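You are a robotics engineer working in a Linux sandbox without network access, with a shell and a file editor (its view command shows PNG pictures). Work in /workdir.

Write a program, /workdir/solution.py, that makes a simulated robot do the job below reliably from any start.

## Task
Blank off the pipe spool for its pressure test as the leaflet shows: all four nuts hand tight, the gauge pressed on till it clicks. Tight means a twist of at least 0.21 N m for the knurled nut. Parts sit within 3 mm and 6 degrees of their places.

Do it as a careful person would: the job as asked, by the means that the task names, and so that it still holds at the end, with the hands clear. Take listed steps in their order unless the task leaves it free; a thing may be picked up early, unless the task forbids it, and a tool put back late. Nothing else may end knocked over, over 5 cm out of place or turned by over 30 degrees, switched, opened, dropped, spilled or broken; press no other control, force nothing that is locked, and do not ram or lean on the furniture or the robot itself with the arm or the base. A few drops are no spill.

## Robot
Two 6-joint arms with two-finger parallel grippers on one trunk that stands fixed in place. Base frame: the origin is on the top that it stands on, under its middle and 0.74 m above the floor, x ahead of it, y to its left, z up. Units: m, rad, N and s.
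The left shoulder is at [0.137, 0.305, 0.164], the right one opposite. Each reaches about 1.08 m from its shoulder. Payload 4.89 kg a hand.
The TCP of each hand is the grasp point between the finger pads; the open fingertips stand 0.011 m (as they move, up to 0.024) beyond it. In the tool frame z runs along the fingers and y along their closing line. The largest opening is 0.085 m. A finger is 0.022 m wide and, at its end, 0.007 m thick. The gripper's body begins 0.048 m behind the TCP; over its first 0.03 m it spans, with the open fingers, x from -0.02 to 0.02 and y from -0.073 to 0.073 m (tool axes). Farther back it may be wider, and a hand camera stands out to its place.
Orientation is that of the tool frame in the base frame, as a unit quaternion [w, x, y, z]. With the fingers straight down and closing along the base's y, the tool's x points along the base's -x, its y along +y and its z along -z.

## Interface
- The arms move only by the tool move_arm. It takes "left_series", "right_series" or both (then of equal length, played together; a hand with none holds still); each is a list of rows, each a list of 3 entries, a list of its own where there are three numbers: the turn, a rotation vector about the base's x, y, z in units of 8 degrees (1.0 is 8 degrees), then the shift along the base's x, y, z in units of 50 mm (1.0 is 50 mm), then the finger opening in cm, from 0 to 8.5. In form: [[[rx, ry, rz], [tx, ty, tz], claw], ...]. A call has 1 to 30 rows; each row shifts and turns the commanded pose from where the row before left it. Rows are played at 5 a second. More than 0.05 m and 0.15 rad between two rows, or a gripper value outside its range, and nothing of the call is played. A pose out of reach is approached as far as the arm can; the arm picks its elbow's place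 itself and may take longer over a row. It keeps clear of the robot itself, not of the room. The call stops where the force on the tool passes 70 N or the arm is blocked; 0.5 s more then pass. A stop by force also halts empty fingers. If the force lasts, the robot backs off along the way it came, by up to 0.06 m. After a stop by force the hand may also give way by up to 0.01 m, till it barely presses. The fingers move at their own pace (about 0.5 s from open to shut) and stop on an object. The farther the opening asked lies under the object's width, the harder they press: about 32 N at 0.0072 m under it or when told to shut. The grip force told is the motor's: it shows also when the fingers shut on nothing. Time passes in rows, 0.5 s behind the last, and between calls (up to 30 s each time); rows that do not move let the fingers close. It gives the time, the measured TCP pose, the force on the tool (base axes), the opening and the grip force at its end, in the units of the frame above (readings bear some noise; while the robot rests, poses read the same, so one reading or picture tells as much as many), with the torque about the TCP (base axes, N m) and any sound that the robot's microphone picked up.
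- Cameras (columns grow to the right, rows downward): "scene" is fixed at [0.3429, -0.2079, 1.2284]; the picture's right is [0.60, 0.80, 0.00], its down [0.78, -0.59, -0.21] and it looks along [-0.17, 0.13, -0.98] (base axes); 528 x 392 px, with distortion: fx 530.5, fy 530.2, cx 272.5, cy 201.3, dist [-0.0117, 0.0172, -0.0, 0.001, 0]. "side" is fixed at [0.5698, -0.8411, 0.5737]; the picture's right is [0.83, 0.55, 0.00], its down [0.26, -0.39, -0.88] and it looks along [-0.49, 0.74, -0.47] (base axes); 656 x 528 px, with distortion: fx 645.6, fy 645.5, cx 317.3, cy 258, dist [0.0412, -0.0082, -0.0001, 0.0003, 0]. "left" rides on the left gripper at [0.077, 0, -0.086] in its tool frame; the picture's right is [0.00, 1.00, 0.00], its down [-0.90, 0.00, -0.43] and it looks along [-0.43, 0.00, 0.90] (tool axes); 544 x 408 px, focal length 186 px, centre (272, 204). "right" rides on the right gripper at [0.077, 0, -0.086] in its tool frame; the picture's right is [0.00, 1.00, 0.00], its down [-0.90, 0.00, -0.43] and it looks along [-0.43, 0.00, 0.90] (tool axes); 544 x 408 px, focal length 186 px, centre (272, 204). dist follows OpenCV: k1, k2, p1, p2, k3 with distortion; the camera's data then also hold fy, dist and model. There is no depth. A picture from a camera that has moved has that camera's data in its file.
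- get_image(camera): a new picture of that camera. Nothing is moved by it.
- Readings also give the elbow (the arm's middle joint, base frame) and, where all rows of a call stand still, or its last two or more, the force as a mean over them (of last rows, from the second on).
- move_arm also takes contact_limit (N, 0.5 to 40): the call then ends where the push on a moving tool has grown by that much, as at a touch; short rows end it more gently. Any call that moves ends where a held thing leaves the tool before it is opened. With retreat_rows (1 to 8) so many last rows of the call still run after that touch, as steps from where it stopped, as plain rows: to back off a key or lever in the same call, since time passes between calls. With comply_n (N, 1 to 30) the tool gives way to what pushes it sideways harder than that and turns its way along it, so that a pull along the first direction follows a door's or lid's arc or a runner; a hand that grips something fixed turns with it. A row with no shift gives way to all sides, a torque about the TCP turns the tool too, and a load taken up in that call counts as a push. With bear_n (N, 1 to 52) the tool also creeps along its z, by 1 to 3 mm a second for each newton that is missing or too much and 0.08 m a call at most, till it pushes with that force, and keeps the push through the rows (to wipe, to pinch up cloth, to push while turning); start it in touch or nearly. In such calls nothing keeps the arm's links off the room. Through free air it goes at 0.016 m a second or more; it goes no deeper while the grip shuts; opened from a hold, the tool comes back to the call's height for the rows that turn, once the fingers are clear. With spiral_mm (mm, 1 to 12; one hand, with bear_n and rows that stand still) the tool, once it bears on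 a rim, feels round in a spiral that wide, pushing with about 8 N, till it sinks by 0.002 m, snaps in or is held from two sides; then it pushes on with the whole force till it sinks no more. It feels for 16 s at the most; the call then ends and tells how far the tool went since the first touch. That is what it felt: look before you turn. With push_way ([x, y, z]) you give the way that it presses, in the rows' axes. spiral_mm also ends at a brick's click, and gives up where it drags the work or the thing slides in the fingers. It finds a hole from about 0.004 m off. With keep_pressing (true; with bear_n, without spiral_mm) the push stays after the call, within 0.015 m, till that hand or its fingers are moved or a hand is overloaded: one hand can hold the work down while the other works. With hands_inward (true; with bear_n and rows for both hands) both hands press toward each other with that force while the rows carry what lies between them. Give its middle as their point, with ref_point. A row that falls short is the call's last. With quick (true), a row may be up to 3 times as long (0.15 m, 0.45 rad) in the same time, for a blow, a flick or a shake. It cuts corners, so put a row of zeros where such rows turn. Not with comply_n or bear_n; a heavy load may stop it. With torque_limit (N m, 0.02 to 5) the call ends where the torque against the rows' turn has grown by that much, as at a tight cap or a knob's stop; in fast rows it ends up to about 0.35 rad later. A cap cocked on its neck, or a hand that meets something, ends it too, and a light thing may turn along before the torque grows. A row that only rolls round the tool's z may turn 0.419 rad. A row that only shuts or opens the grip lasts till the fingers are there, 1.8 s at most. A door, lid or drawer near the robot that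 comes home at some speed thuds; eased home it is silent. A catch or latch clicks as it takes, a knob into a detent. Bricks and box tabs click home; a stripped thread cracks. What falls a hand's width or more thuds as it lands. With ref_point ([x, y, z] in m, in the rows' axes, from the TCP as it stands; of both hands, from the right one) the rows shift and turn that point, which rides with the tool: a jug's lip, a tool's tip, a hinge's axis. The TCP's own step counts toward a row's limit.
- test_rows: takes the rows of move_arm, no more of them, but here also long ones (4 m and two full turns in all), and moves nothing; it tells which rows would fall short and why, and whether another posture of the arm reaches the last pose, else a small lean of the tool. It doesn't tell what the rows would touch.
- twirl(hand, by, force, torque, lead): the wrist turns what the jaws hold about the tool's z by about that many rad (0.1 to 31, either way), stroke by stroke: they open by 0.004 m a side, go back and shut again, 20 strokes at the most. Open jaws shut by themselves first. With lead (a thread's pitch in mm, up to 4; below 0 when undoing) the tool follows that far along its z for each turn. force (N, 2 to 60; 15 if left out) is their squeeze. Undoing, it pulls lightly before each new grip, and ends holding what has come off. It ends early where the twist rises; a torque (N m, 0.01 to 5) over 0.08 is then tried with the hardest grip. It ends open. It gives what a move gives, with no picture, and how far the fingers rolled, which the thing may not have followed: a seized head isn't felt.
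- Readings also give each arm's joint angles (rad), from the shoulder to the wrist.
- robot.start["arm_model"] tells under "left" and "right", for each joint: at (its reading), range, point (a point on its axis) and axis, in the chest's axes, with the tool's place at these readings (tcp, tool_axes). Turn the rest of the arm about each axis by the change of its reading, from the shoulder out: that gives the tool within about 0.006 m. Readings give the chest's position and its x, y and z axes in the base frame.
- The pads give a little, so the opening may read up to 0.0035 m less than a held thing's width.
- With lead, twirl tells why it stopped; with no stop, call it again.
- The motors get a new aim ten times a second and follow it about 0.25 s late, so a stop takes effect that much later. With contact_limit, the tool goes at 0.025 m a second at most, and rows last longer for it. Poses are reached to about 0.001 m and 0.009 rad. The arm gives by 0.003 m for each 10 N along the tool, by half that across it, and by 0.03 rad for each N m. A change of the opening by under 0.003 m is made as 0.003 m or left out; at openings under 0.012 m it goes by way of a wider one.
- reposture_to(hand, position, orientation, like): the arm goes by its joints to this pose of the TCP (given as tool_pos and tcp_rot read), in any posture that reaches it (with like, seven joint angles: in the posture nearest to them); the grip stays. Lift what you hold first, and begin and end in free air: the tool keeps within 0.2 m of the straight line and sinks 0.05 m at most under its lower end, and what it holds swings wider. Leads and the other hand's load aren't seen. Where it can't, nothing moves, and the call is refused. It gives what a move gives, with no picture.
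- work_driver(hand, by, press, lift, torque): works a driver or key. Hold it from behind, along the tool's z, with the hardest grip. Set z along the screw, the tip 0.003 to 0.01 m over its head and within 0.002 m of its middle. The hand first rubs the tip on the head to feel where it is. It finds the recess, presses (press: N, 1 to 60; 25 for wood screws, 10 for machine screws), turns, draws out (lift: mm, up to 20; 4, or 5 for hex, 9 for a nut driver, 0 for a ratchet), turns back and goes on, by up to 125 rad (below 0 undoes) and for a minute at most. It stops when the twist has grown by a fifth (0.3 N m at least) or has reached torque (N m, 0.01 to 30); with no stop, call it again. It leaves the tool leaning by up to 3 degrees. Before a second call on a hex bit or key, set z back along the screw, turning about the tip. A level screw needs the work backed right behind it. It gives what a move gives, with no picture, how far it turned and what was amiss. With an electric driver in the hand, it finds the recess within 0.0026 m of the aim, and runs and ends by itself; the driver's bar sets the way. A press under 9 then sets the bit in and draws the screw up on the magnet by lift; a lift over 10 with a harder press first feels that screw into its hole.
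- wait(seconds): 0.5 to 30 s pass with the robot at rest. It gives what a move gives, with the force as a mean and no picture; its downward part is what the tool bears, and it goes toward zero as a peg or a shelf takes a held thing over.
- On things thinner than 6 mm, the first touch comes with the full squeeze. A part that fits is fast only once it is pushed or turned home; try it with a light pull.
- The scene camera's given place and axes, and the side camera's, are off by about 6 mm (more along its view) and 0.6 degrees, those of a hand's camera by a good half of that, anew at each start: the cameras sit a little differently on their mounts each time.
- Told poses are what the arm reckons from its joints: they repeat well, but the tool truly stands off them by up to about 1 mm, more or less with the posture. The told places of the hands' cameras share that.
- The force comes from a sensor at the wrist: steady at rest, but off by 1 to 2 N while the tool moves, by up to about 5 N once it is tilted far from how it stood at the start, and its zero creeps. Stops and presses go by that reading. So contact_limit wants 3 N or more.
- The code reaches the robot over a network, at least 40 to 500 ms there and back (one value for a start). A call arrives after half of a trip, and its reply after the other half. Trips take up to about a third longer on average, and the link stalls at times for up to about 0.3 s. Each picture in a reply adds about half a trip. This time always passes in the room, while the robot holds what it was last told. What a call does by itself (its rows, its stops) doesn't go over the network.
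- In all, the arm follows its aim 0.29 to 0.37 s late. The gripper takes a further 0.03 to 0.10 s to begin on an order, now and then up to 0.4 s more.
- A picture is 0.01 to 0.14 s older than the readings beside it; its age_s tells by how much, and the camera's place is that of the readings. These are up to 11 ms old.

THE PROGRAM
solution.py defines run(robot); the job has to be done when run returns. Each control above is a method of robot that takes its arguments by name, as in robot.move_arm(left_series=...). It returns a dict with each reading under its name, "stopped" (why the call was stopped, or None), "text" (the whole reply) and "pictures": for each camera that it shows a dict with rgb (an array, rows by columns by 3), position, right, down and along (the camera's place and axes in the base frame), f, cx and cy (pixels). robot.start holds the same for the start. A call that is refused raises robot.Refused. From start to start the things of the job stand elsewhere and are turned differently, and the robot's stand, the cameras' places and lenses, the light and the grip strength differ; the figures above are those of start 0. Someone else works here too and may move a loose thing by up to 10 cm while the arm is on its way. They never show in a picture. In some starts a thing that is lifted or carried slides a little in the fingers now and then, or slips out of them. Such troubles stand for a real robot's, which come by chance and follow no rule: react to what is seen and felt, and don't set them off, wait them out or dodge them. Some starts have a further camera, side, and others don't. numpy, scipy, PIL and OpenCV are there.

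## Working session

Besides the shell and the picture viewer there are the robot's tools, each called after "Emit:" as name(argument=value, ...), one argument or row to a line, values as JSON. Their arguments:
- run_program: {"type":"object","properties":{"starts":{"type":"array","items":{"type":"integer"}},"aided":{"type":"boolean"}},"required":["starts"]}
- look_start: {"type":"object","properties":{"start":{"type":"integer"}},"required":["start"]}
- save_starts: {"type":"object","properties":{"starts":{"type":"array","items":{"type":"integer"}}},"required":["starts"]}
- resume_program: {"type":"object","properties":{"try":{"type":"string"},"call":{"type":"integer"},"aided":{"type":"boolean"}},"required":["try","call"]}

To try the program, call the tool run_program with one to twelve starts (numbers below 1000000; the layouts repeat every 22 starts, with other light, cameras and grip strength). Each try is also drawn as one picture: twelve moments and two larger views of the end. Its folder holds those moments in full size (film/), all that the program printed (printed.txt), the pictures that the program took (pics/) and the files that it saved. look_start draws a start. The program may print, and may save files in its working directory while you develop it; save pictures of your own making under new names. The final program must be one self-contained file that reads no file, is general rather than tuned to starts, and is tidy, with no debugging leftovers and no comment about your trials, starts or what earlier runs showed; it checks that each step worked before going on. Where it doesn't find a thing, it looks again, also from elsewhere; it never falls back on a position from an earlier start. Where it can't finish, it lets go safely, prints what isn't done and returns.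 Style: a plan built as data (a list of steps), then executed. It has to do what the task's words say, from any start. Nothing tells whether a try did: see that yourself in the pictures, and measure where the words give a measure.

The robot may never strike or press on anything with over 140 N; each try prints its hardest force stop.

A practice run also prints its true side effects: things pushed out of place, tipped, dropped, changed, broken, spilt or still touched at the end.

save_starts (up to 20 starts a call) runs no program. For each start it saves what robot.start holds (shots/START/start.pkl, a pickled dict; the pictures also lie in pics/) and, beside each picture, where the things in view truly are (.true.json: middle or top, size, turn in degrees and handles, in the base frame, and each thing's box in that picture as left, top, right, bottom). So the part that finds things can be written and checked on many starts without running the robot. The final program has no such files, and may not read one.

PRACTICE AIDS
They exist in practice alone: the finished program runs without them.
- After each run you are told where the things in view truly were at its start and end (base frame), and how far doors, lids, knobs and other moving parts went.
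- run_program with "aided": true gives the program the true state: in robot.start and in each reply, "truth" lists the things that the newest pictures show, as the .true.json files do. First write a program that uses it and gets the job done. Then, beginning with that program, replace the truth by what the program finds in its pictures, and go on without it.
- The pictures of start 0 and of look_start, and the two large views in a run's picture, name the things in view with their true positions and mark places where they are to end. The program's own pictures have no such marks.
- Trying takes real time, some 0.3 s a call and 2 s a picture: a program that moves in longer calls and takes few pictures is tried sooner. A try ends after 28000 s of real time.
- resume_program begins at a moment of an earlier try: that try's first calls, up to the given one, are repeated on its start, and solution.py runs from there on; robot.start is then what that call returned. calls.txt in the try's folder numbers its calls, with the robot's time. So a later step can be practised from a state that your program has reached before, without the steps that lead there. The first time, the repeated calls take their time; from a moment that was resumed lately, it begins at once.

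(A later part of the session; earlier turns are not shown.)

Emit:
run_program(
  starts=[56,57,58,59,60,61,62,63,64,65,66,73],
  aided=true,
)

```text
start 56: the program ran to its end; ended at 1065 s after 630 calls; force stops 0; side effects: none; picture: runs/036_start56/film.png
truly, at the start (base frame, m): fibre gasket middle [0.22, 0.286, 0.018], turned -89.0 degrees; test cover middle [0.016, 0.265, 0.023], turned -125.0 degrees; thick washer middle [0.073, -0.087, 0.021], turned -90.0 degrees; thick washer middle [0.073, -0.149, 0.021], turned -90.0 degrees; thick washer middle [0.073, -0.211, 0.021], turned -90.0 degrees; thick washer middle [0.073, -0.273, 0.021], turned -90.0 degrees; knurled nut middle [0.12, -0.087, 0.02], turned -88.0 degrees; knurled nut middle [0.125, -0.145, 0.02], turned -104.0 degrees; knurled nut middle [0.152, -0.2, 0.02], turned -75.0 degrees; knurled nut middle [0.192, -0.256, 0.02], turned -83.0 degrees; pressure gauge middle [0.199, -0.15, 0.059], turned -90.0 degrees; leaflet middle [0.475, 0.161, 0.133], turned -106.0 degrees
truly, at the end (base frame, m): fibre gasket middle [0.151, 0.08, 0.082], turned -89.0 degrees; test cover middle [0.151, 0.081, 0.107], turned -90.0 degrees; thick washer middle [0.186, 0.115, 0.098], turned -23.0 degrees; thick washer middle [0.115, 0.045, 0.098], turned 104.0 degrees; thick washer middle [0.115, 0.116, 0.098], turned -178.0 degrees; thick washer middle [0.186, 0.045, 0.098], turned 136.0 degrees; knurled nut middle [0.185, 0.115, 0.113], turned -150.0 degrees; knurled nut middle [0.115, 0.045, 0.113], turned -62.0 degrees; knurled nut middle [0.115, 0.115, 0.113], turned -143.0 degrees; knurled nut middle [0.185, 0.045, 0.113], turned -99.0 degrees; pressure gauge middle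 [0.151, 0.081, 0.165], turned -90.0 degrees; leaflet middle [0.475, 0.161, 0.133], turned -106.0 degrees
Done.

start 57: the program ran to its end; ended at 1415 s after 760 calls; force stops 0; side effects: none; picture: runs/036_start57/film.png
truly, at the start (base frame, m): fibre gasket middle [0.22, 0.293, 0.018], turned -92.0 degrees; test cover middle [0.001, 0.221, 0.023], turned -108.0 degrees; thick washer middle [0.073, -0.087, 0.021], turned -90.0 degrees; thick washer middle [0.073, -0.149, 0.021], turned -90.0 degrees; thick washer middle [0.074, -0.212, 0.021], turned -87.0 degrees; thick washer middle [0.073, -0.273, 0.021], turned -90.0 degrees; knurled nut middle [0.13, -0.089, 0.02], turned -95.0 degrees; knurled nut middle [0.141, -0.164, 0.02], turned -95.0 degrees; knurled nut middle [0.186, -0.242, 0.02], turned -73.0 degrees; knurled nut middle [0.133, -0.24, 0.02], turned -88.0 degrees; pressure gauge middle [0.199, -0.15, 0.059], turned -90.0 degrees; leaflet middle [0.432, 0.193, 0.133], turned -93.0 degrees
truly, at the end (base frame, m): fibre gasket middle [0.151, 0.078, 0.082], turned -92.0 degrees; test cover middle [0.151, 0.081, 0.107], turned -90.0 degrees; thick washer middle [0.186, 0.115, 0.098], turned -15.0 degrees; thick washer middle [0.114, 0.045, 0.098], turned 90.0 degrees; thick washer middle [0.115, 0.115, 0.098], turned -163.0 degrees; thick washer middle [0.185, 0.045, 0.098], turned 165.0 degrees; knurled nut middle [0.185, 0.045, 0.113], turned -4.0 degrees; knurled nut middle [0.185, 0.115, 0.113], turned 111.0 degrees; knurled nut middle [0.115, 0.115, 0.113], turned 19.0 degrees; knurled nut middle [0.115, 0.045, 0.113], turned -70.0 degrees; pressure gauge middle [0.151, 0.081, 0.165], turned -90.0 degrees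; leaflet middle [0.432, 0.193, 0.133], turned -93.0 degrees
put nut 1 on: the left arm was held up: stopped in row 6 (left hand): the held thing left the tool; the commanded pose is now the measured one
put nut 3 on: the nut does not go on
Done.

start 58: the program ran to its end; ended at 1237 s after 749 calls; force stops 0; side effects: none; picture: runs/036_start58/film.png
truly, at the start (base frame, m): fibre gasket middle [0.085, -0.29, 0.018], turned 90.0 degrees; test cover middle [0.279, -0.276, 0.023], turned 71.0 degrees; thick washer middle [0.206, 0.093, 0.016], turned 80.0 degrees; thick washer middle [0.227, 0.149, 0.021], turned 90.0 degrees; thick washer middle [0.227, 0.211, 0.021], turned 90.0 degrees; thick washer middle [0.206, 0.267, 0.016], turned 103.0 degrees; knurled nut middle [0.147, 0.101, 0.02], turned 96.0 degrees; knurled nut middle [0.18, 0.165, 0.02], turned 94.0 degrees; knurled nut middle [0.116, 0.255, 0.02], turned 74.0 degrees; knurled nut middle [0.169, 0.215, 0.02], turned 98.0 degrees; pressure gauge middle [0.101, 0.15, 0.059], turned 90.0 degrees
truly, at the end (base frame, m): fibre gasket middle [0.15, -0.079, 0.082], turned 91.0 degrees; test cover middle [0.151, -0.08, 0.107], turned 90.0 degrees; thick washer middle [0.186, -0.045, 0.098], turned 108.0 degrees; thick washer middle [0.115, -0.116, 0.098], turned 7.0 degrees; thick washer middle [0.115, -0.044, 0.098], turned 67.0 degrees; thick washer middle [0.186, -0.115, 0.098], turned 64.0 degrees; knurled nut middle [0.185, -0.045, 0.113], turned 154.0 degrees; knurled nut middle [0.115, -0.115, 0.113], turned -67.0 degrees; knurled nut middle [0.185, -0.115, 0.113], turned -16.0 degrees; knurled nut middle [0.115, -0.045, 0.113], turned -176.0 degrees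; pressure gauge middle [0.151, -0.08, 0.165], turned 90.0 degrees; leaflet middle [-0.186, -0.067, 0.133], turned 98.0 degrees
put nut 3 on: the nut is not where it was
put nut 4 on: the nut is not where it was
put nut 4 on: the nut is not where it was
put nut 4 on: the nut is not where it was
Done.

start 59: the program ran to its end; ended at 4140 s after 1292 calls; force stops 0; side effects: none; picture: runs/036_start59/film.png
truly, at the start (base frame, m): fibre gasket middle [0.216, 0.299, 0.018], turned -93.0 degrees; test cover middle [0.034, 0.252, 0.023], turned -117.0 degrees; thick washer middle [0.073, -0.087, 0.021], turned -90.0 degrees; thick washer middle [0.073, -0.149, 0.021], turned -90.0 degrees; thick washer middle [0.073, -0.211, 0.021], turned -90.0 degrees; thick washer middle [0.073, -0.273, 0.021], turned -90.0 degrees; knurled nut middle [0.135, -0.094, 0.02], turned -84.0 degrees; knurled nut middle [0.123, -0.146, 0.02], turned -86.0 degrees; knurled nut middle [0.133, -0.202, 0.02], turned -65.0 degrees; knurled nut middle [0.132, -0.264, 0.02], turned -78.0 degrees; pressure gauge middle [0.199, -0.15, 0.059], turned -90.0 degrees; leaflet middle [0.39, -0.047, 0.133], turned -91.0 degrees
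truly, at the end (base frame, m): fibre gasket middle [0.15, 0.078, 0.083], turned -96.0 degrees; test cover middle [0.15, 0.081, 0.107], turned -90.0 degrees; thick washer middle [0.186, 0.116, 0.098], turned -7.0 degrees; thick washer middle [0.115, 0.045, 0.099], turned 103.0 degrees; thick washer middle [0.115, 0.116, 0.098], turned -180.0 degrees; thick washer middle [0.185, 0.045, 0.099], turned -171.0 degrees; knurled nut middle [0.185, 0.115, 0.113], turned -158.0 degrees; knurled nut middle [0.115, 0.045, 0.113], turned -21.0 degrees; knurled nut middle [0.115, 0.115, 0.113], turned -167.0 degrees; knurled nut middle [0.109, -0.284, 0.023], turned 10.0 degrees; pressure gauge middle [0.199, -0.15, 0.059], turned -90.0 degrees
put nut 2 on: the nut does not go on
put nut 4 on: the left arm was held up: stopped in row 6 (left hand): the held thing left the tool; the commanded pose is now the measured one
put nut 4 on: no loose nut is in view
put nut 4 on: no loose nut is in view
put nut 4 on: no loose nut is in view
put nut 4 on: no loose nut is in view
put nut 4 on: no loose nut is in view
put nut 4 on: no loose nut is in view
put nut 4 on: no loose nut is in view
put nut 4 on: no loose nut is in view
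put nut 4 on: no loose nut is in view
Not done: put nut 4 on; run nut 4 down; tighten nut 1; tighten nut 2; tighten nut 3; tighten nut 4; see which way the gauge is to face; set the gauge on; press the gauge home

start 60: the program ran to its end; ended at 1127 s after 654 calls; force stops 0; side effects: none; picture: runs/036_start60/film.png
truly, at the start (base frame, m): fibre gasket middle [0.035, -0.29, 0.018], turned 90.0 degrees; test cover middle [0.199, -0.308, 0.023], turned 110.0 degrees; thick washer middle [0.155, 0.093, 0.016], turned 91.0 degrees; thick washer middle [0.157, 0.152, 0.016], turned 88.0 degrees; thick washer middle [0.177, 0.211, 0.021], turned 90.0 degrees; thick washer middle [0.156, 0.27, 0.016], turned 90.0 degrees; knurled nut middle [0.107, 0.091, 0.02], turned 100.0 degrees; knurled nut middle [0.109, 0.141, 0.02], turned 92.0 degrees; knurled nut middle [0.058, 0.246, 0.02], turned 107.0 degrees; knurled nut middle [0.11, 0.227, 0.02], turned 93.0 degrees; pressure gauge middle [0.051, 0.15, 0.059], turned 90.0 degrees
truly, at the end (base frame, m): fibre gasket middle [0.1, -0.079, 0.082], turned 83.0 degrees; test cover middle [0.1, -0.08, 0.107], turned 90.0 degrees; thick washer middle [0.135, -0.045, 0.098], turned -53.0 degrees; thick washer middle [0.065, -0.115, 0.098], turned -23.0 degrees; thick washer middle [0.064, -0.045, 0.098], turned -45.0 degrees; thick washer middle [0.135, -0.116, 0.098], turned 44.0 degrees; knurled nut middle [0.135, -0.045, 0.113], turned 120.0 degrees; knurled nut middle [0.065, -0.115, 0.113], turned -46.0 degrees; knurled nut middle [0.135, -0.115, 0.113], turned 105.0 degrees; knurled nut middle [0.065, -0.045, 0.113], turned -176.0 degrees; pressure gauge middle [0.1, -0.08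, 0.165], turned 89.0 degrees; leaflet middle [-0.235, -0.038, 0.133], turned 99.0 degrees
Done.

start 61: the program ran to its end; ended at 1080 s after 632 calls; force stops 0; side effects: none; picture: runs/036_start61/film.png
truly, at the start (base frame, m): fibre gasket middle [0.217, 0.284, 0.018], turned -86.0 degrees; test cover middle [0.009, 0.273, 0.023], turned -103.0 degrees; thick washer middle [0.073, -0.087, 0.021], turned -90.0 degrees; thick washer middle [0.073, -0.149, 0.021], turned -90.0 degrees; thick washer middle [0.073, -0.211, 0.021], turned -90.0 degrees; thick washer middle [0.073, -0.273, 0.021], turned -90.0 degrees; knurled nut middle [0.129, -0.102, 0.02], turned -99.0 degrees; knurled nut middle [0.142, -0.159, 0.02], turned -92.0 degrees; knurled nut middle [0.187, -0.234, 0.02], turned -106.0 degrees; knurled nut middle [0.129, -0.265, 0.02], turned -63.0 degrees; pressure gauge middle [0.199, -0.15, 0.059], turned -90.0 degrees; leaflet middle [0.449, -0.018, 0.133], turned -108.0 degrees
truly, at the end (base frame, m): fibre gasket middle [0.15, 0.079, 0.082], turned -81.0 degrees; test cover middle [0.15, 0.08, 0.107], turned -90.0 degrees; thick washer middle [0.185, 0.116, 0.098], turned -8.0 degrees; thick washer middle [0.114, 0.045, 0.098], turned 89.0 degrees; thick washer middle [0.115, 0.116, 0.098], turned 173.0 degrees; thick washer middle [0.185, 0.045, 0.098], turned -164.0 degrees; knurled nut middle [0.185, 0.115, 0.113], turned 170.0 degrees; knurled nut middle [0.115, 0.045, 0.113], turned -71.0 degrees; knurled nut middle [0.115, 0.115, 0.113], turned 141.0 degrees; knurled nut middle [0.185, 0.045, 0.113], turned -16.0 degrees; pressure gauge middle [0.15, 0.08, 0.165], turned -91.0 degrees; leaflet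 middle [0.449, -0.018, 0.133], turned -108.0 degrees
Done.

start 62: the program ran to its end; ended at 1090 s after 645 calls; force stops 0; side effects: none; picture: runs/036_start62/film.png
truly, at the start (base frame, m): fibre gasket middle [0.214, 0.294, 0.018], turned -95.0 degrees; test cover middle [0.018, 0.282, 0.023], turned -105.0 degrees; thick washer middle [0.073, -0.087, 0.021], turned -90.0 degrees; thick washer middle [0.073, -0.149, 0.021], turned -90.0 degrees; thick washer middle [0.073, -0.211, 0.021], turned -90.0 degrees; thick washer middle [0.073, -0.273, 0.021], turned -90.0 degrees; knurled nut middle [0.127, -0.092, 0.02], turned -104.0 degrees; knurled nut middle [0.126, -0.15, 0.02], turned -89.0 degrees; knurled nut middle [0.135, -0.216, 0.02], turned -96.0 degrees; knurled nut middle [0.172, -0.267, 0.02], turned -89.0 degrees; pressure gauge middle [0.199, -0.15, 0.059], turned -90.0 degrees; leaflet middle [0.453, 0.087, 0.133], turned -96.0 degrees
truly, at the end (base frame, m): fibre gasket middle [0.15, 0.08, 0.082], turned -96.0 degrees; test cover middle [0.15, 0.08, 0.107], turned -90.0 degrees; thick washer middle [0.185, 0.116, 0.098], turned -16.0 degrees; thick washer middle [0.115, 0.045, 0.098], turned 94.0 degrees; thick washer middle [0.115, 0.115, 0.098], turned -173.0 degrees; thick washer middle [0.185, 0.045, 0.098], turned 134.0 degrees; knurled nut middle [0.185, 0.115, 0.113], turned 169.0 degrees; knurled nut middle [0.115, 0.045, 0.113], turned -86.0 degrees; knurled nut middle [0.115, 0.115, 0.113], turned 5.0 degrees; knurled nut middle [0.185, 0.045, 0.113], turned -47.0 degrees; pressure gauge middle [0.15, 0.08, 0.165], turned -90.0 degrees; leaflet middle [0.453, 0.087, 0.133], turned -96.0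 degrees
Done.

start 63: the program ran to its end; ended at 1167 s after 675 calls; force stops 0; side effects: none; picture: runs/036_start63/film.png
truly, at the start (base frame, m): fibre gasket middle [0.031, -0.284, 0.018], turned 89.0 degrees; test cover middle [0.266, -0.254, 0.023], turned 88.0 degrees; thick washer middle [0.177, 0.087, 0.021], turned 90.0 degrees; thick washer middle [0.177, 0.149, 0.021], turned 90.0 degrees; thick washer middle [0.177, 0.211, 0.021], turned 90.0 degrees; thick washer middle [0.177, 0.273, 0.021], turned 90.0 degrees; knurled nut middle [0.105, 0.097, 0.02], turned 93.0 degrees; knurled nut middle [0.128, 0.162, 0.02], turned 100.0 degrees; knurled nut middle [0.118, 0.215, 0.02], turned 77.0 degrees; knurled nut middle [0.085, 0.27, 0.02], turned 99.0 degrees; pressure gauge middle [0.051, 0.15, 0.059], turned 90.0 degrees
truly, at the end (base frame, m): fibre gasket middle [0.101, -0.079, 0.082], turned 83.0 degrees; test cover middle [0.101, -0.08, 0.107], turned 90.0 degrees; thick washer middle [0.136, -0.045, 0.098], turned -11.0 degrees; thick washer middle [0.065, -0.116, 0.098], turned -8.0 degrees; thick washer middle [0.065, -0.044, 0.098], turned -16.0 degrees; thick washer middle [0.135, -0.116, 0.098], turned -136.0 degrees; knurled nut middle [0.135, -0.045, 0.113], turned 155.0 degrees; knurled nut middle [0.065, -0.115, 0.113], turned -89.0 degrees; knurled nut middle [0.065, -0.045, 0.113], turned 177.0 degrees; knurled nut middle [0.135, -0.115, 0.113], turned 113.0 degrees; pressure gauge middle [0.101, -0.08, 0.165], turned 92.0 degrees; leaflet middle [-0.241, -0.181, 0.133], turned 78.0 degrees
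Done.

start 64: the program ran to its end; ended at 1256 s after 624 calls; force stops 0; side effects: none; picture: runs/036_start64/film.png
truly, at the start (base frame, m): fibre gasket middle [0.215, 0.293, 0.018], turned -97.0 degrees; test cover middle [0.028, 0.191, 0.023], turned -73.0 degrees; thick washer middle [0.073, -0.087, 0.021], turned -90.0 degrees; thick washer middle [0.073, -0.149, 0.021], turned -90.0 degrees; thick washer middle [0.073, -0.211, 0.021], turned -90.0 degrees; knurled nut middle [0.127, -0.097, 0.02], turned -87.0 degrees; knurled nut middle [0.147, -0.146, 0.02], turned -93.0 degrees; knurled nut middle [0.19, -0.229, 0.02], turned -72.0 degrees; knurled nut middle [0.122, -0.243, 0.02], turned -87.0 degrees; pressure gauge middle [0.199, -0.15, 0.059], turned -90.0 degrees; leaflet middle [0.43, 0.178, 0.133], turned -85.0 degrees
truly, at the end (base frame, m): fibre gasket middle [0.151, 0.079, 0.082], turned -98.0 degrees; test cover middle [0.15, 0.08, 0.107], turned -90.0 degrees; thick washer middle [0.115, 0.044, 0.098], turned 81.0 degrees; thick washer middle [0.115, 0.115, 0.098], turned -92.0 degrees; knurled nut middle [0.185, 0.115, 0.113], turned -179.0 degrees; knurled nut middle [0.115, 0.045, 0.113], turned -63.0 degrees; knurled nut middle [0.115, 0.115, 0.113], turned -73.0 degrees; knurled nut middle [0.185, 0.045, 0.113], turned 13.0 degrees; pressure gauge middle [0.15, 0.08, 0.165], turned -90.0 degrees; leaflet middle [0.43, 0.178, 0.133], turned -85.0 degrees
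Done.

start 65: the program ran to its end; ended at 1229 s after 730 calls; force stops 0; side effects: none; picture: runs/036_start65/film.png
truly, at the start (base frame, m): fibre gasket middle [0.215, 0.29, 0.018], turned -90.0 degrees; test cover middle [0.032, 0.21, 0.023], turned -65.0 degrees; thick washer middle [0.073, -0.087, 0.021], turned -90.0 degrees; thick washer middle [0.073, -0.149, 0.021], turned -90.0 degrees; thick washer middle [0.073, -0.211, 0.021], turned -90.0 degrees; thick washer middle [0.073, -0.273, 0.021], turned -90.0 degrees; knurled nut middle [0.144, -0.092, 0.02], turned -92.0 degrees; knurled nut middle [0.136, -0.161, 0.02], turned -109.0 degrees; knurled nut middle [0.175, -0.22, 0.02], turned -107.0 degrees; knurled nut middle [0.123, -0.258, 0.02], turned -80.0 degrees; pressure gauge middle [0.199, -0.15, 0.059], turned -90.0 degrees; leaflet middle [0.436, -0.053, 0.133], turned -72.0 degrees
truly, at the end (base frame, m): fibre gasket middle [0.151, 0.079, 0.082], turned -90.0 degrees; test cover middle [0.151, 0.079, 0.107], turned -90.0 degrees; thick washer middle [0.186, 0.044, 0.098], turned 52.0 degrees; thick washer middle [0.185, 0.115, 0.098], turned -1.0 degrees; thick washer middle [0.115, 0.044, 0.098], turned 44.0 degrees; thick washer middle [0.115, 0.115, 0.098], turned -8.0 degrees; knurled nut middle [0.185, 0.115, 0.113], turned -65.0 degrees; knurled nut middle [0.115, 0.045, 0.113], turned -91.0 degrees; knurled nut middle [0.115, 0.115, 0.113], turned 57.0 degrees; knurled nut middle [0.185, 0.045, 0.113], turned -38.0 degrees; pressure gauge middle [0.151, 0.079, 0.165], turned -90.0 degrees; leaflet middle [0.436, -0.053, 0.133], turned -72.0 degrees
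put washer 1 on: the left arm was held up: stopped in row 5 (left hand): the held thing left the tool; the commanded pose is now the measured one
Done.

start 66: the program ran to its end; ended at 1044 s after 638 calls; force stops 0; side effects: none; picture: runs/036_start66/film.png
truly, at the start (base frame, m): fibre gasket middle [0.035, -0.29, 0.018], turned 90.0 degrees; test cover middle [0.206, -0.312, 0.023], turned 111.0 degrees; thick washer middle [0.177, 0.087, 0.021], turned 90.0 degrees; thick washer middle [0.177, 0.149, 0.021], turned 90.0 degrees; thick washer middle [0.177, 0.211, 0.021], turned 90.0 degrees; thick washer middle [0.177, 0.273, 0.021], turned 90.0 degrees; knurled nut middle [0.124, 0.093, 0.02], turned 81.0 degrees; knurled nut middle [0.102, 0.162, 0.02], turned 101.0 degrees; knurled nut middle [0.061, 0.232, 0.02], turned 86.0 degrees; knurled nut middle [0.123, 0.217, 0.02], turned 63.0 degrees; pressure gauge middle [0.051, 0.15, 0.059], turned 90.0 degrees
truly, at the end (base frame, m): fibre gasket middle [0.101, -0.079, 0.082], turned 82.0 degrees; test cover middle [0.1, -0.08, 0.107], turned 180.0 degrees; thick washer middle [0.135, -0.044, 0.098], turned -19.0 degrees; thick washer middle [0.064, -0.115, 0.098], turned -89.0 degrees; thick washer middle [0.064, -0.045, 0.098], turned -15.0 degrees; thick washer middle [0.135, -0.116, 0.098], turned -136.0 degrees; knurled nut middle [0.135, -0.045, 0.113], turned 142.0 degrees; knurled nut middle [0.065, -0.115, 0.113], turned -60.0 degrees; knurled nut middle [0.135, -0.115, 0.113], turned 85.0 degrees; knurled nut middle [0.065, -0.045, 0.113], turned -7.0 degrees; pressure gauge middle [0.1, -0.08, 0.165], turned 88.0 degrees; leaflet middle [-0.215, -0.198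, 0.133], turned 73.0 degrees
Done.

start 73: the program ran to its end; ended at 1470 s after 811 calls; force stops 0; side effects: none; picture: runs/036_start73/film.png
truly, at the start (base frame, m): fibre gasket middle [0.035, -0.297, 0.018], turned 93.0 degrees; test cover middle [0.205, -0.217, 0.023], turned 104.0 degrees; thick washer middle [0.177, 0.087, 0.021], turned 90.0 degrees; thick washer middle [0.177, 0.149, 0.021], turned 90.0 degrees; thick washer middle [0.152, 0.211, 0.011], turned 88.0 degrees; thick washer middle [0.177, 0.273, 0.021], turned 90.0 degrees; knurled nut middle [0.106, 0.103, 0.02], turned 91.0 degrees; knurled nut middle [0.127, 0.162, 0.02], turned 79.0 degrees; knurled nut middle [0.057, 0.228, 0.02], turned 90.0 degrees; knurled nut middle [0.129, 0.259, 0.02], turned 88.0 degrees; pressure gauge middle [0.051, 0.15, 0.059], turned 90.0 degrees
truly, at the end (base frame, m): fibre gasket middle [0.1, -0.079, 0.082], turned 84.0 degrees; test cover middle [0.1, -0.081, 0.107], turned 179.0 degrees; thick washer middle [0.136, -0.044, 0.098], turned -11.0 degrees; thick washer middle [0.065, -0.116, 0.098], turned -37.0 degrees; thick washer middle [0.065, -0.045, 0.098], turned 20.0 degrees; thick washer middle [0.136, -0.116, 0.098], turned -122.0 degrees; knurled nut middle [0.065, -0.115, 0.113], turned 16.0 degrees; knurled nut middle [0.135, -0.045, 0.113], turned -150.0 degrees; knurled nut middle [0.065, -0.045, 0.113], turned 64.0 degrees; knurled nut middle [0.135, -0.115, 0.113], turned -170.0 degrees; pressure gauge middle [0.1, -0.081, 0.165], turned 92.0 degrees; leaflet middle [-0.18, -0.051, 0.133], turned 92.0 degrees
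lay the gasket on: the left arm was held up: stopped in row 7 (left hand): the held thing left the tool; the commanded pose is now the measured one
put nut 1 on: the right arm was held up: stopped in row 5 (right hand): the held thing left the tool; the commanded pose is now the measured one
Done.
```

```bash
cd /workdir && ls && ls runs | tail -15 && wc -l src/*.py && cat mk.sh && cat lab.py
```

```text
ba0.py
ba1.py
cal.py
cal.txt
data.py
e.py
e1.py
e2.py
e3.py
ed.py
g.py
gauge_views.pkl
gdata.py
help0.py
kin0.py
lab.py
lens.pkl
lib0.py
lying.pkl
mk.sh
montage.py
o.txt
off.pkl
pics
runs
shots
slides.py
solution.py
src
src_020
src_022
src_033
src_036
src_old
start0
t.py
t_hand.py
t_survey.py
v
vis0.py
wash.py
035_start13
035_start3
035_start51
036_start56
036_start57
036_start58
036_start59
036_start60
036_start61
036_start62
036_start63
036_start64
036_start65
036_start66
036_start73
   61 src/a_head.py
  171 src/b_shapes.py
  314 src/b_vision.py
  307 src/c_arm.py
  685 src/d_job.py
  170 src/x_aided.py
    8 src/x_bias.py
   65 src/x_dev.py
   48 src/x_drop.py
    4 src/x_g.py
   23 src/x_inj.py
   18 src/x_t1.py
   16 src/x_twice.py
 1890 total
#!/bin/sh
cd /workdir/src && cat a_head.py b_shapes.py b_vision.py c_arm.py d_job.py "$@" > ../solution.py && python -c "import ast;ast.parse(open('../solution.py').read())" && wc -l ../solution.py
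import sys; sys.path.insert(0,'/workdir')
exec(''.join(open('/workdir/src/'+f).read() for f in ('a_head.py','b_shapes.py','b_vision.py','c_arm.py','d_job.py')))
from data import *
from montage import montage
import pickle, time
DROPS=['018_start%d'%s for s in (22,23,24,25,27,29,31,33,35,36,40,42)]
def mkview(l,lens=np.zeros(6)):
    b=hand_balls(l['gap']); b[:,:3]=l['pos']+b[:,:3]@l['rot'].T
    v=View(l['cam'],lens,b); v.l=l; return v
def spool_of(run):
    s=int(run.split('start')[1])%22
    return np.array((.1,-.08,0) if s in (0,7,16,19) else (.15,-.08,0) if s in (2,3,4,6,14) else (.15,.08,0))
def draw(v,things,z=4,half=None,others=(),col=(0,255,0)):
    im=cv2.resize(v.l['cam']['rgb'][:,:,::-1],None,fx=z,fy=z,interpolation=cv2.INTER_CUBIC)
    for t in things:
        p,n=v.outline(t); (px,),(ok,)=v.locate(t.world(p))
        for u,o in zip(px,ok): cv2.circle(im,tuple(int(round(((a+.5)*z-.5)*4)) for a in u),4,col if o else (255,0,0),-1,cv2.LINE_AA,2)
    if half:
        c=v.project(things[0].middle); im=cv2.getRectSubPix(im,(2*half*z,2*half*z),tuple(float(round((a+.5)*z)) +.5 for a in c))
    return im
def save(ims,cols,labels=None,out='v/a.png'): cv2.imwrite('/workdir/'+out,montage(ims,cols,labels))
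def free(*s): return np.diag(s)[np.array(s)>0]
np.set_printoptions(precision=2,suppress=True,linewidth=200)
import os
LENS=pickle.load(open('/workdir/lens.pkl','rb')) if os.path.exists('/workdir/lens.pkl') else {}
def cview(l): return mkview(l,LENS[l['run'],l['side']])
CEN={'gasket':.0015,'cover':.023,'washer':.0025,'nut':.012,'gauge':.051}
SH={'gasket':GASKET,'cover':COVER,'washer':WASHER,'nut':NUT,'gauge':GAUGE}
def true_things(l,name):
    return [t for t in l['truth'] if name in t['name']]
def from_truth(t,name):
    y=np.radians(t['yaw'])-(np.pi/2 if name=='gauge' else 0)
    return Thing(SH[name],np.array(t['centre'])-UP*CEN[name],spin(UP*y))
def rimstats(samples):
    from collections import defaultdict
    D=defaultdict(list)
    for v,t in samples:
        m=v.match(t,2.0); P,PX,N,W=m; r=((PX-v.project(t.world(P)))*N).sum(1)
        px=v.project(t.world(P))
        for i,tb in enumerate(t.shape.tubes):
            q=(P-tb.foot)@tb.axes.T; rad=np.hypot(q[:,0],q[:,1]); rd=(q*[1,1,0]/(rad[:,None]+1e-9))@tb.axes
            jr=((v.project(t.world(P+1e-3*rd))-px)*N).sum(1); jz=((v.project(t.world(P+1e-3*tb.axes[2]))-px)*N).sum(1)
            for R in {tb.outer,tb.inner}-{0}:
                on=abs(rad-R)<1e-6
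                for nm,sel in (('z=%.4f'%tb.low,abs(q[:,2]-tb.low)<1e-6),('z=%.4f'%tb.high,abs(q[:,2]-tb.high)<1e-6),('limb %.4f'%tb.low,(q[:,2]>tb.low+1e-6)&(q[:,2]<tb.high-1e-6))):
                    k=on&sel
                    if k.any(): D['R=%.4f %s'%(R,nm)].append(np.c_[jr[k],jz[k],r[k],W[k]])
    for k,a in sorted(D.items()):
        a=np.concatenate(a); w=a[:,3]; x=np.zeros(2)
        for _ in range(8):
            ww=w/(1+((a[:,2]-a[:,:2]@x)/.4)**2); x=np.linalg.solve((a[:,:2].T*ww)@a[:,:2]+1e-3*ww.sum()*np.eye(2)+1e-9*np.eye(2),(a[:,:2].T*ww)@a[:,2])
        print('  %-26s n/view %5.1f  w %.2f  dR %+.2f dz %+.2f  mad %.2f px'%(k,len(a)/len(samples),w.mean(),*x,np.median(abs(a[:,2]-a[:,:2]@x)[w>0.05])))
OFF=pickle.load(open('/workdir/off.pkl','rb')) if os.path.exists('/workdir/off.pkl') else {}
def logs(run):
    L=pickle.load(open(f'/workdir/runs/{run}/log.pkl','rb'))
    fs=[f for f in glob.glob(f'/workdir/runs/{run}/pics/*.png') if not f.split('/')[-1].startswith('000_')]
    fs.sort(key=lambda f:int(f.split('/')[-1].split('_')[0]))
    for l,f in zip(L,fs): l['file']=f; l['run']=run
    return L[:len(fs)]
def lv(l):
    if 'rgb' not in l['cam']:
        l['cam']['rgb']=cv2.imread(l['file'])[:,:,::-1].copy(); assert int(l['cam']['rgb'].astype(int).sum())==l['sum']
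    return mkview(l,l['lens'])
```

```bash
cd /workdir && cat src/a_head.py src/b_shapes.py
```

```text
"""Blank off a pipe spool: gasket, cover, four washers, four nuts, gauge.

PLAN, at the end, lists the steps.  Each one checks its result and is tried again if that is not right.
The parts are found by laying their outlines on the edges in the hand cameras' pictures, and put on by touch.
Each side of the bench is served by the arm from the other side, which has the room to turn its hand there.

Units: m, rad, N.  Places are in the base frame unless a comment says otherwise.
"""
from contextlib import contextmanager
from copy import copy
from dataclasses import dataclass, field, replace
from itertools import groupby, product

import cv2
import numpy as np
from scipy.ndimage import maximum_filter
from scipy.spatial.transform import Rotation

UP = np.array([0.0, 0.0, 1.0])
TAU = 2 * np.pi


class Trouble(Exception):
    """A step did not turn out as it should."""


def spin(vector):
    return Rotation.from_rotvec(vector).as_matrix()


def turn_between(first, second):
    return Rotation.from_matrix(second @ first.T).as_rotvec()


def tipping(axis):
    """The shortest turn that takes the vertical to this axis."""
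    about = np.cross(UP, axis)
    size = np.linalg.norm(about)
    return about * (np.arctan2(size, axis[2]) / size if size > 1e-9 else 0.0)


def angle_between(first, second):
    return float(np.arctan2(np.linalg.norm(np.cross(first, second)), first @ second))


def heading(angle):
    return np.array([np.cos(angle), np.sin(angle), 0.0])


def wrap(angle, period=TAU):
    return (angle + period / 2) % period - period / 2


def at_height(point, z):
    return np.array([point[0], point[1], z])


def apart(first, second):
    """Distance seen from above."""
    return float(np.hypot(first[0] - second[0], first[1] - second[1]))


# ---------------------------------------------------------------- the parts

GREY, BRASS, RED, GREEN, BLACK = range(5)
BOLT_CIRCLE = [0.05 * heading(angle) for angle in np.radians([45, 225, 135, 315])]


@dataclass
class Tube:
    """A ring or a rod from low to high along its axis; with inner == outer, a hole."""
    low: float
    high: float
    outer: float
    inner: float = 0.0
    tint: int = GREY
    foot: tuple = (0.0, 0.0, 0.0)
    level: bool = False             # its axis is the part's x, not its z
    thin: bool = False              # its flank shows only from well to the side

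    @property
    def axes(self):
        return np.eye(3)[[1, 2, 0]] if self.level else np.eye(3)

    def ring(self, radius, along, spacing):
        """Points round the axis, and their tangents."""
        count = int(np.clip(TAU * radius / spacing, 12, 48))
        turn = np.arange(count)[:, None] * TAU / count
        first, second, axis = self.axes
        return (self.foot + along * axis + radius * (np.cos(turn) * first + np.sin(turn) * second),
                np.cos(turn) * second - np.sin(turn) * first)

    def hull(self, margin=0.0):
        return np.concatenate([self.ring(self.outer + margin, along, 0.01)[0] for along in (self.low, self.high)])


class Shape:
    """A part as a set of tubes; its origin is the middle of its foot, its axis z."""

    def __init__(self, name, middle, tubes, spacing=0.003):
        self.name, self.middle, self.tubes, self.spacing = name, middle, tubes, spacing
        self.rims = [{along: [tube.ring(radius, along, spacing) for radius in {tube.outer, tube.inner} if radius]
                      for along in (tube.low, tube.high)} for tube in tubes]
        solid = [tube for tube in tubes if tube.inner < tube.outer]
        skins = [(tube.ring(radius, along, 2 * spacing)[0], tube.tint) for tube in solid
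                 for radius, along in {((tube.outer + tube.inner) / 2, tube.low),
                                       ((tube.outer + tube.inner) / 2, tube.high),
                                       (tube.outer, (tube.low + tube.high) / 2)}]
        self.skin = np.concatenate([points for points, _ in skins])
        self.tints = np.concatenate([np.full(len(points), tint) for points, tint in skins])
        self.radius = max(tube.outer for tube in tubes)
        self.axes = np.array([tube.axes for tube in solid])
        self.feet = np.array([tube.foot for tube in solid])
        self.sizes = np.array([(t.low, t.high, t.outer, t.inner) for t in solid]) + [2e-4, -2e-4, -2e-4, 2e-4]

    def outline(self, eye):
        """Points and tangents of the rims and flanks that are seen from this place."""
        lines = []
        for tube, rims in zip(self.tubes, self.rims):
            first, second, axis = tube.axes
            a, b, c = tube.axes @ (eye - tube.foot)
            aside = np.hypot(a, b)
            if tube.thin and (tube.high - tube.low) * aside < 0.017 * (aside ** 2 + c ** 2):
                lines += rims[tube.high if c > 0 else tube.low]
                continue
            lines += sum(rims.values(), [])
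            along = np.arange(tube.low + self.spacing / 2, tube.high - 0.001, self.spacing)[:, None]
            for side in (-1, 1) if aside > tube.outer > tube.inner else ():
                turn = np.arctan2(b, a) + side * np.arccos(tube.outer / aside)
                lines.append((tube.foot + along * axis + tube.outer * (np.cos(turn) * first + np.sin(turn) * second),
                              np.tile(axis, (len(along), 1))))
        points, tangents = (np.concatenate(column) for column in zip(*lines))
        seen = ~self.hides(points, eye)
        return points[seen], tangents[seen]

    def facing(self, eye):
        """Points of the surface that are seen from this place, and their tints."""
        seen = ~self.hides(self.skin, eye)
        return self.skin[seen], self.tints[seen]

    def hides(self, points, eye):
        """Which of the points lie behind a tube."""
        start = np.einsum("tij,ptj->ipt", self.axes, points[:, None] - self.feet)
        way = np.einsum("tij,tj->it", self.axes, eye - self.feet)[:, None] - start + 1e-9
        low, high, outer, inner = self.sizes.T
        a, b, c = (way[:2] ** 2).sum(0), (way[:2] * start[:2]).sum(0), (start[:2] ** 2).sum(0)
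        root = np.sqrt(np.maximum(b * b - a * (c - outer ** 2), 0))
        ends = (low - start[2]) / way[2], (high - start[2]) / way[2]
        enter = np.maximum(np.maximum(np.minimum(*ends), (-b - root) / a), 0)
        leave = np.minimum(np.minimum(np.maximum(*ends), (-b + root) / a), 1)
        widest = np.maximum(*(a * t * t + 2 * b * t + c for t in (enter, leave)))
        return ((enter < leave) & (low < high) & ((widest > inner ** 2) | (inner < 0.001))).any(axis=1)


SPOOL = Shape("spool", 0.081, [
    Tube(0.0813, 0.0813, 0.0211, tint=BLACK), Tube(0.079, 0.081, 0.040, thin=True), Tube(0.067, 0.079, 0.065),
    *(Tube(0.080, 0.114, 0.0058, foot=stud) for stud in BOLT_CIRCLE)])
COVERED_SPOOL = Shape("spool", 0.096, [
    Tube(0.084, 0.096, 0.065, tint=RED), Tube(0.096, 0.1135, 0.012), Tube(0.1135, 0.130, 0.0057),
    Tube(0.130, 0.130, 0.0024), *(Tube(0.096, 0.114, 0.0058, foot=stud) for stud in BOLT_CIRCLE)])
GASKET = Shape("gasket", 0.0015, [Tube(0.0, 0.0025, 0.043, 0.0245, GREEN, thin=True)])
COVER = Shape("cover", 0.021, [
    Tube(0.0, 0.012, 0.065, tint=RED), Tube(0.012, 0.0295, 0.012), Tube(0.0295, 0.046, 0.0057),
    Tube(0.046, 0.046, 0.0024, 0.0024),
    *(Tube(0.012, 0.012, 0.0064, 0.0064, foot=hole) for hole in BOLT_CIRCLE)])
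WASHER = Shape("washer", 0.0025, [Tube(0.0, 0.005, 0.015, 0.0061, thin=True)])
NUT = Shape("nut", 0.017, [
    Tube(0.0, 0.011, 0.010, tint=BRASS), Tube(0.011, 0.0235, 0.0148, tint=BRASS),
    Tube(0.0, 0.0, 0.006, tint=BLACK), Tube(0.024, 0.024, 0.006, tint=BLACK)])
GAUGE = Shape("gauge", 0.0705, [
    Tube(-0.014, 0.014, 0.0303, foot=(0, 0, 0.0705), level=True),
    Tube(0.0025, 0.0235, 0.0112, tint=BRASS), Tube(0.0305, 0.0415, 0.007, tint=BRASS)])
PEG = Shape("peg", 0.008, [Tube(0.001, 0.010, 0.0094), Tube(0.016, 0.016, 0.0036)])


@dataclass(eq=False)
class Thing:
    """A part at a pose, and how well the pictures bear that out."""
    shape: Shape
    pos: np.ndarray
    rot: np.ndarray = field(default_factory=lambda: np.eye(3))
    score: float = 0.0

    @property
    def axis(self):
        return self.rot[:, 2]

    @property
    def middle(self):
        return self.pos + self.shape.middle * self.axis

    @property
    def foot(self):
        """The height of its lowest point."""
        return float(self.hull()[:, 2].min())

    @property
    def tilt(self):
        return float(np.arccos(np.clip(self.axis[2], -1, 1)))

    @property
    def yaw(self):
        return float(np.arctan2(self.rot[1, 0], self.rot[0, 0]))

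    def world(self, points):
        return self.pos + points @ self.rot.T

    def local(self, points):
        return (points - self.pos) @ self.rot

    def moved(self, shift, turn=(0.0, 0.0, 0.0)):
        """Shifted, and turned about its middle."""
        rot = spin(turn) @ self.rot
        return replace(self, pos=self.middle + shift - self.shape.middle * rot[:, 2], rot=rot)

    def carried(self, pos, rot):
        """The same thing, were its frame of reference put at this pose."""
        return replace(self, pos=pos + rot @ self.pos, rot=rot @ self.rot)

    def hull(self):
        return self.world(np.concatenate([tube.hull() for tube in self.shape.tubes]))

    def posts(self):
        """The thing as upright obstacles: x, y, radius, top, lean."""
        posts = []
        for tube in self.shape.tubes:
            low, high = np.split(self.world(tube.hull()), 2)
            if abs(self.rot[2] @ tube.axes[2]) > 0.97:
                posts.append((*(low + high).mean(0)[:2] / 2, tube.outer, max(*low[:, 2], *high[:, 2]), 0.0))
            else:
                posts += [(x, y, 0.002, z, 0.0) for x, y, z in np.concatenate([low, (low + high) / 2, high])]
        return posts
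```

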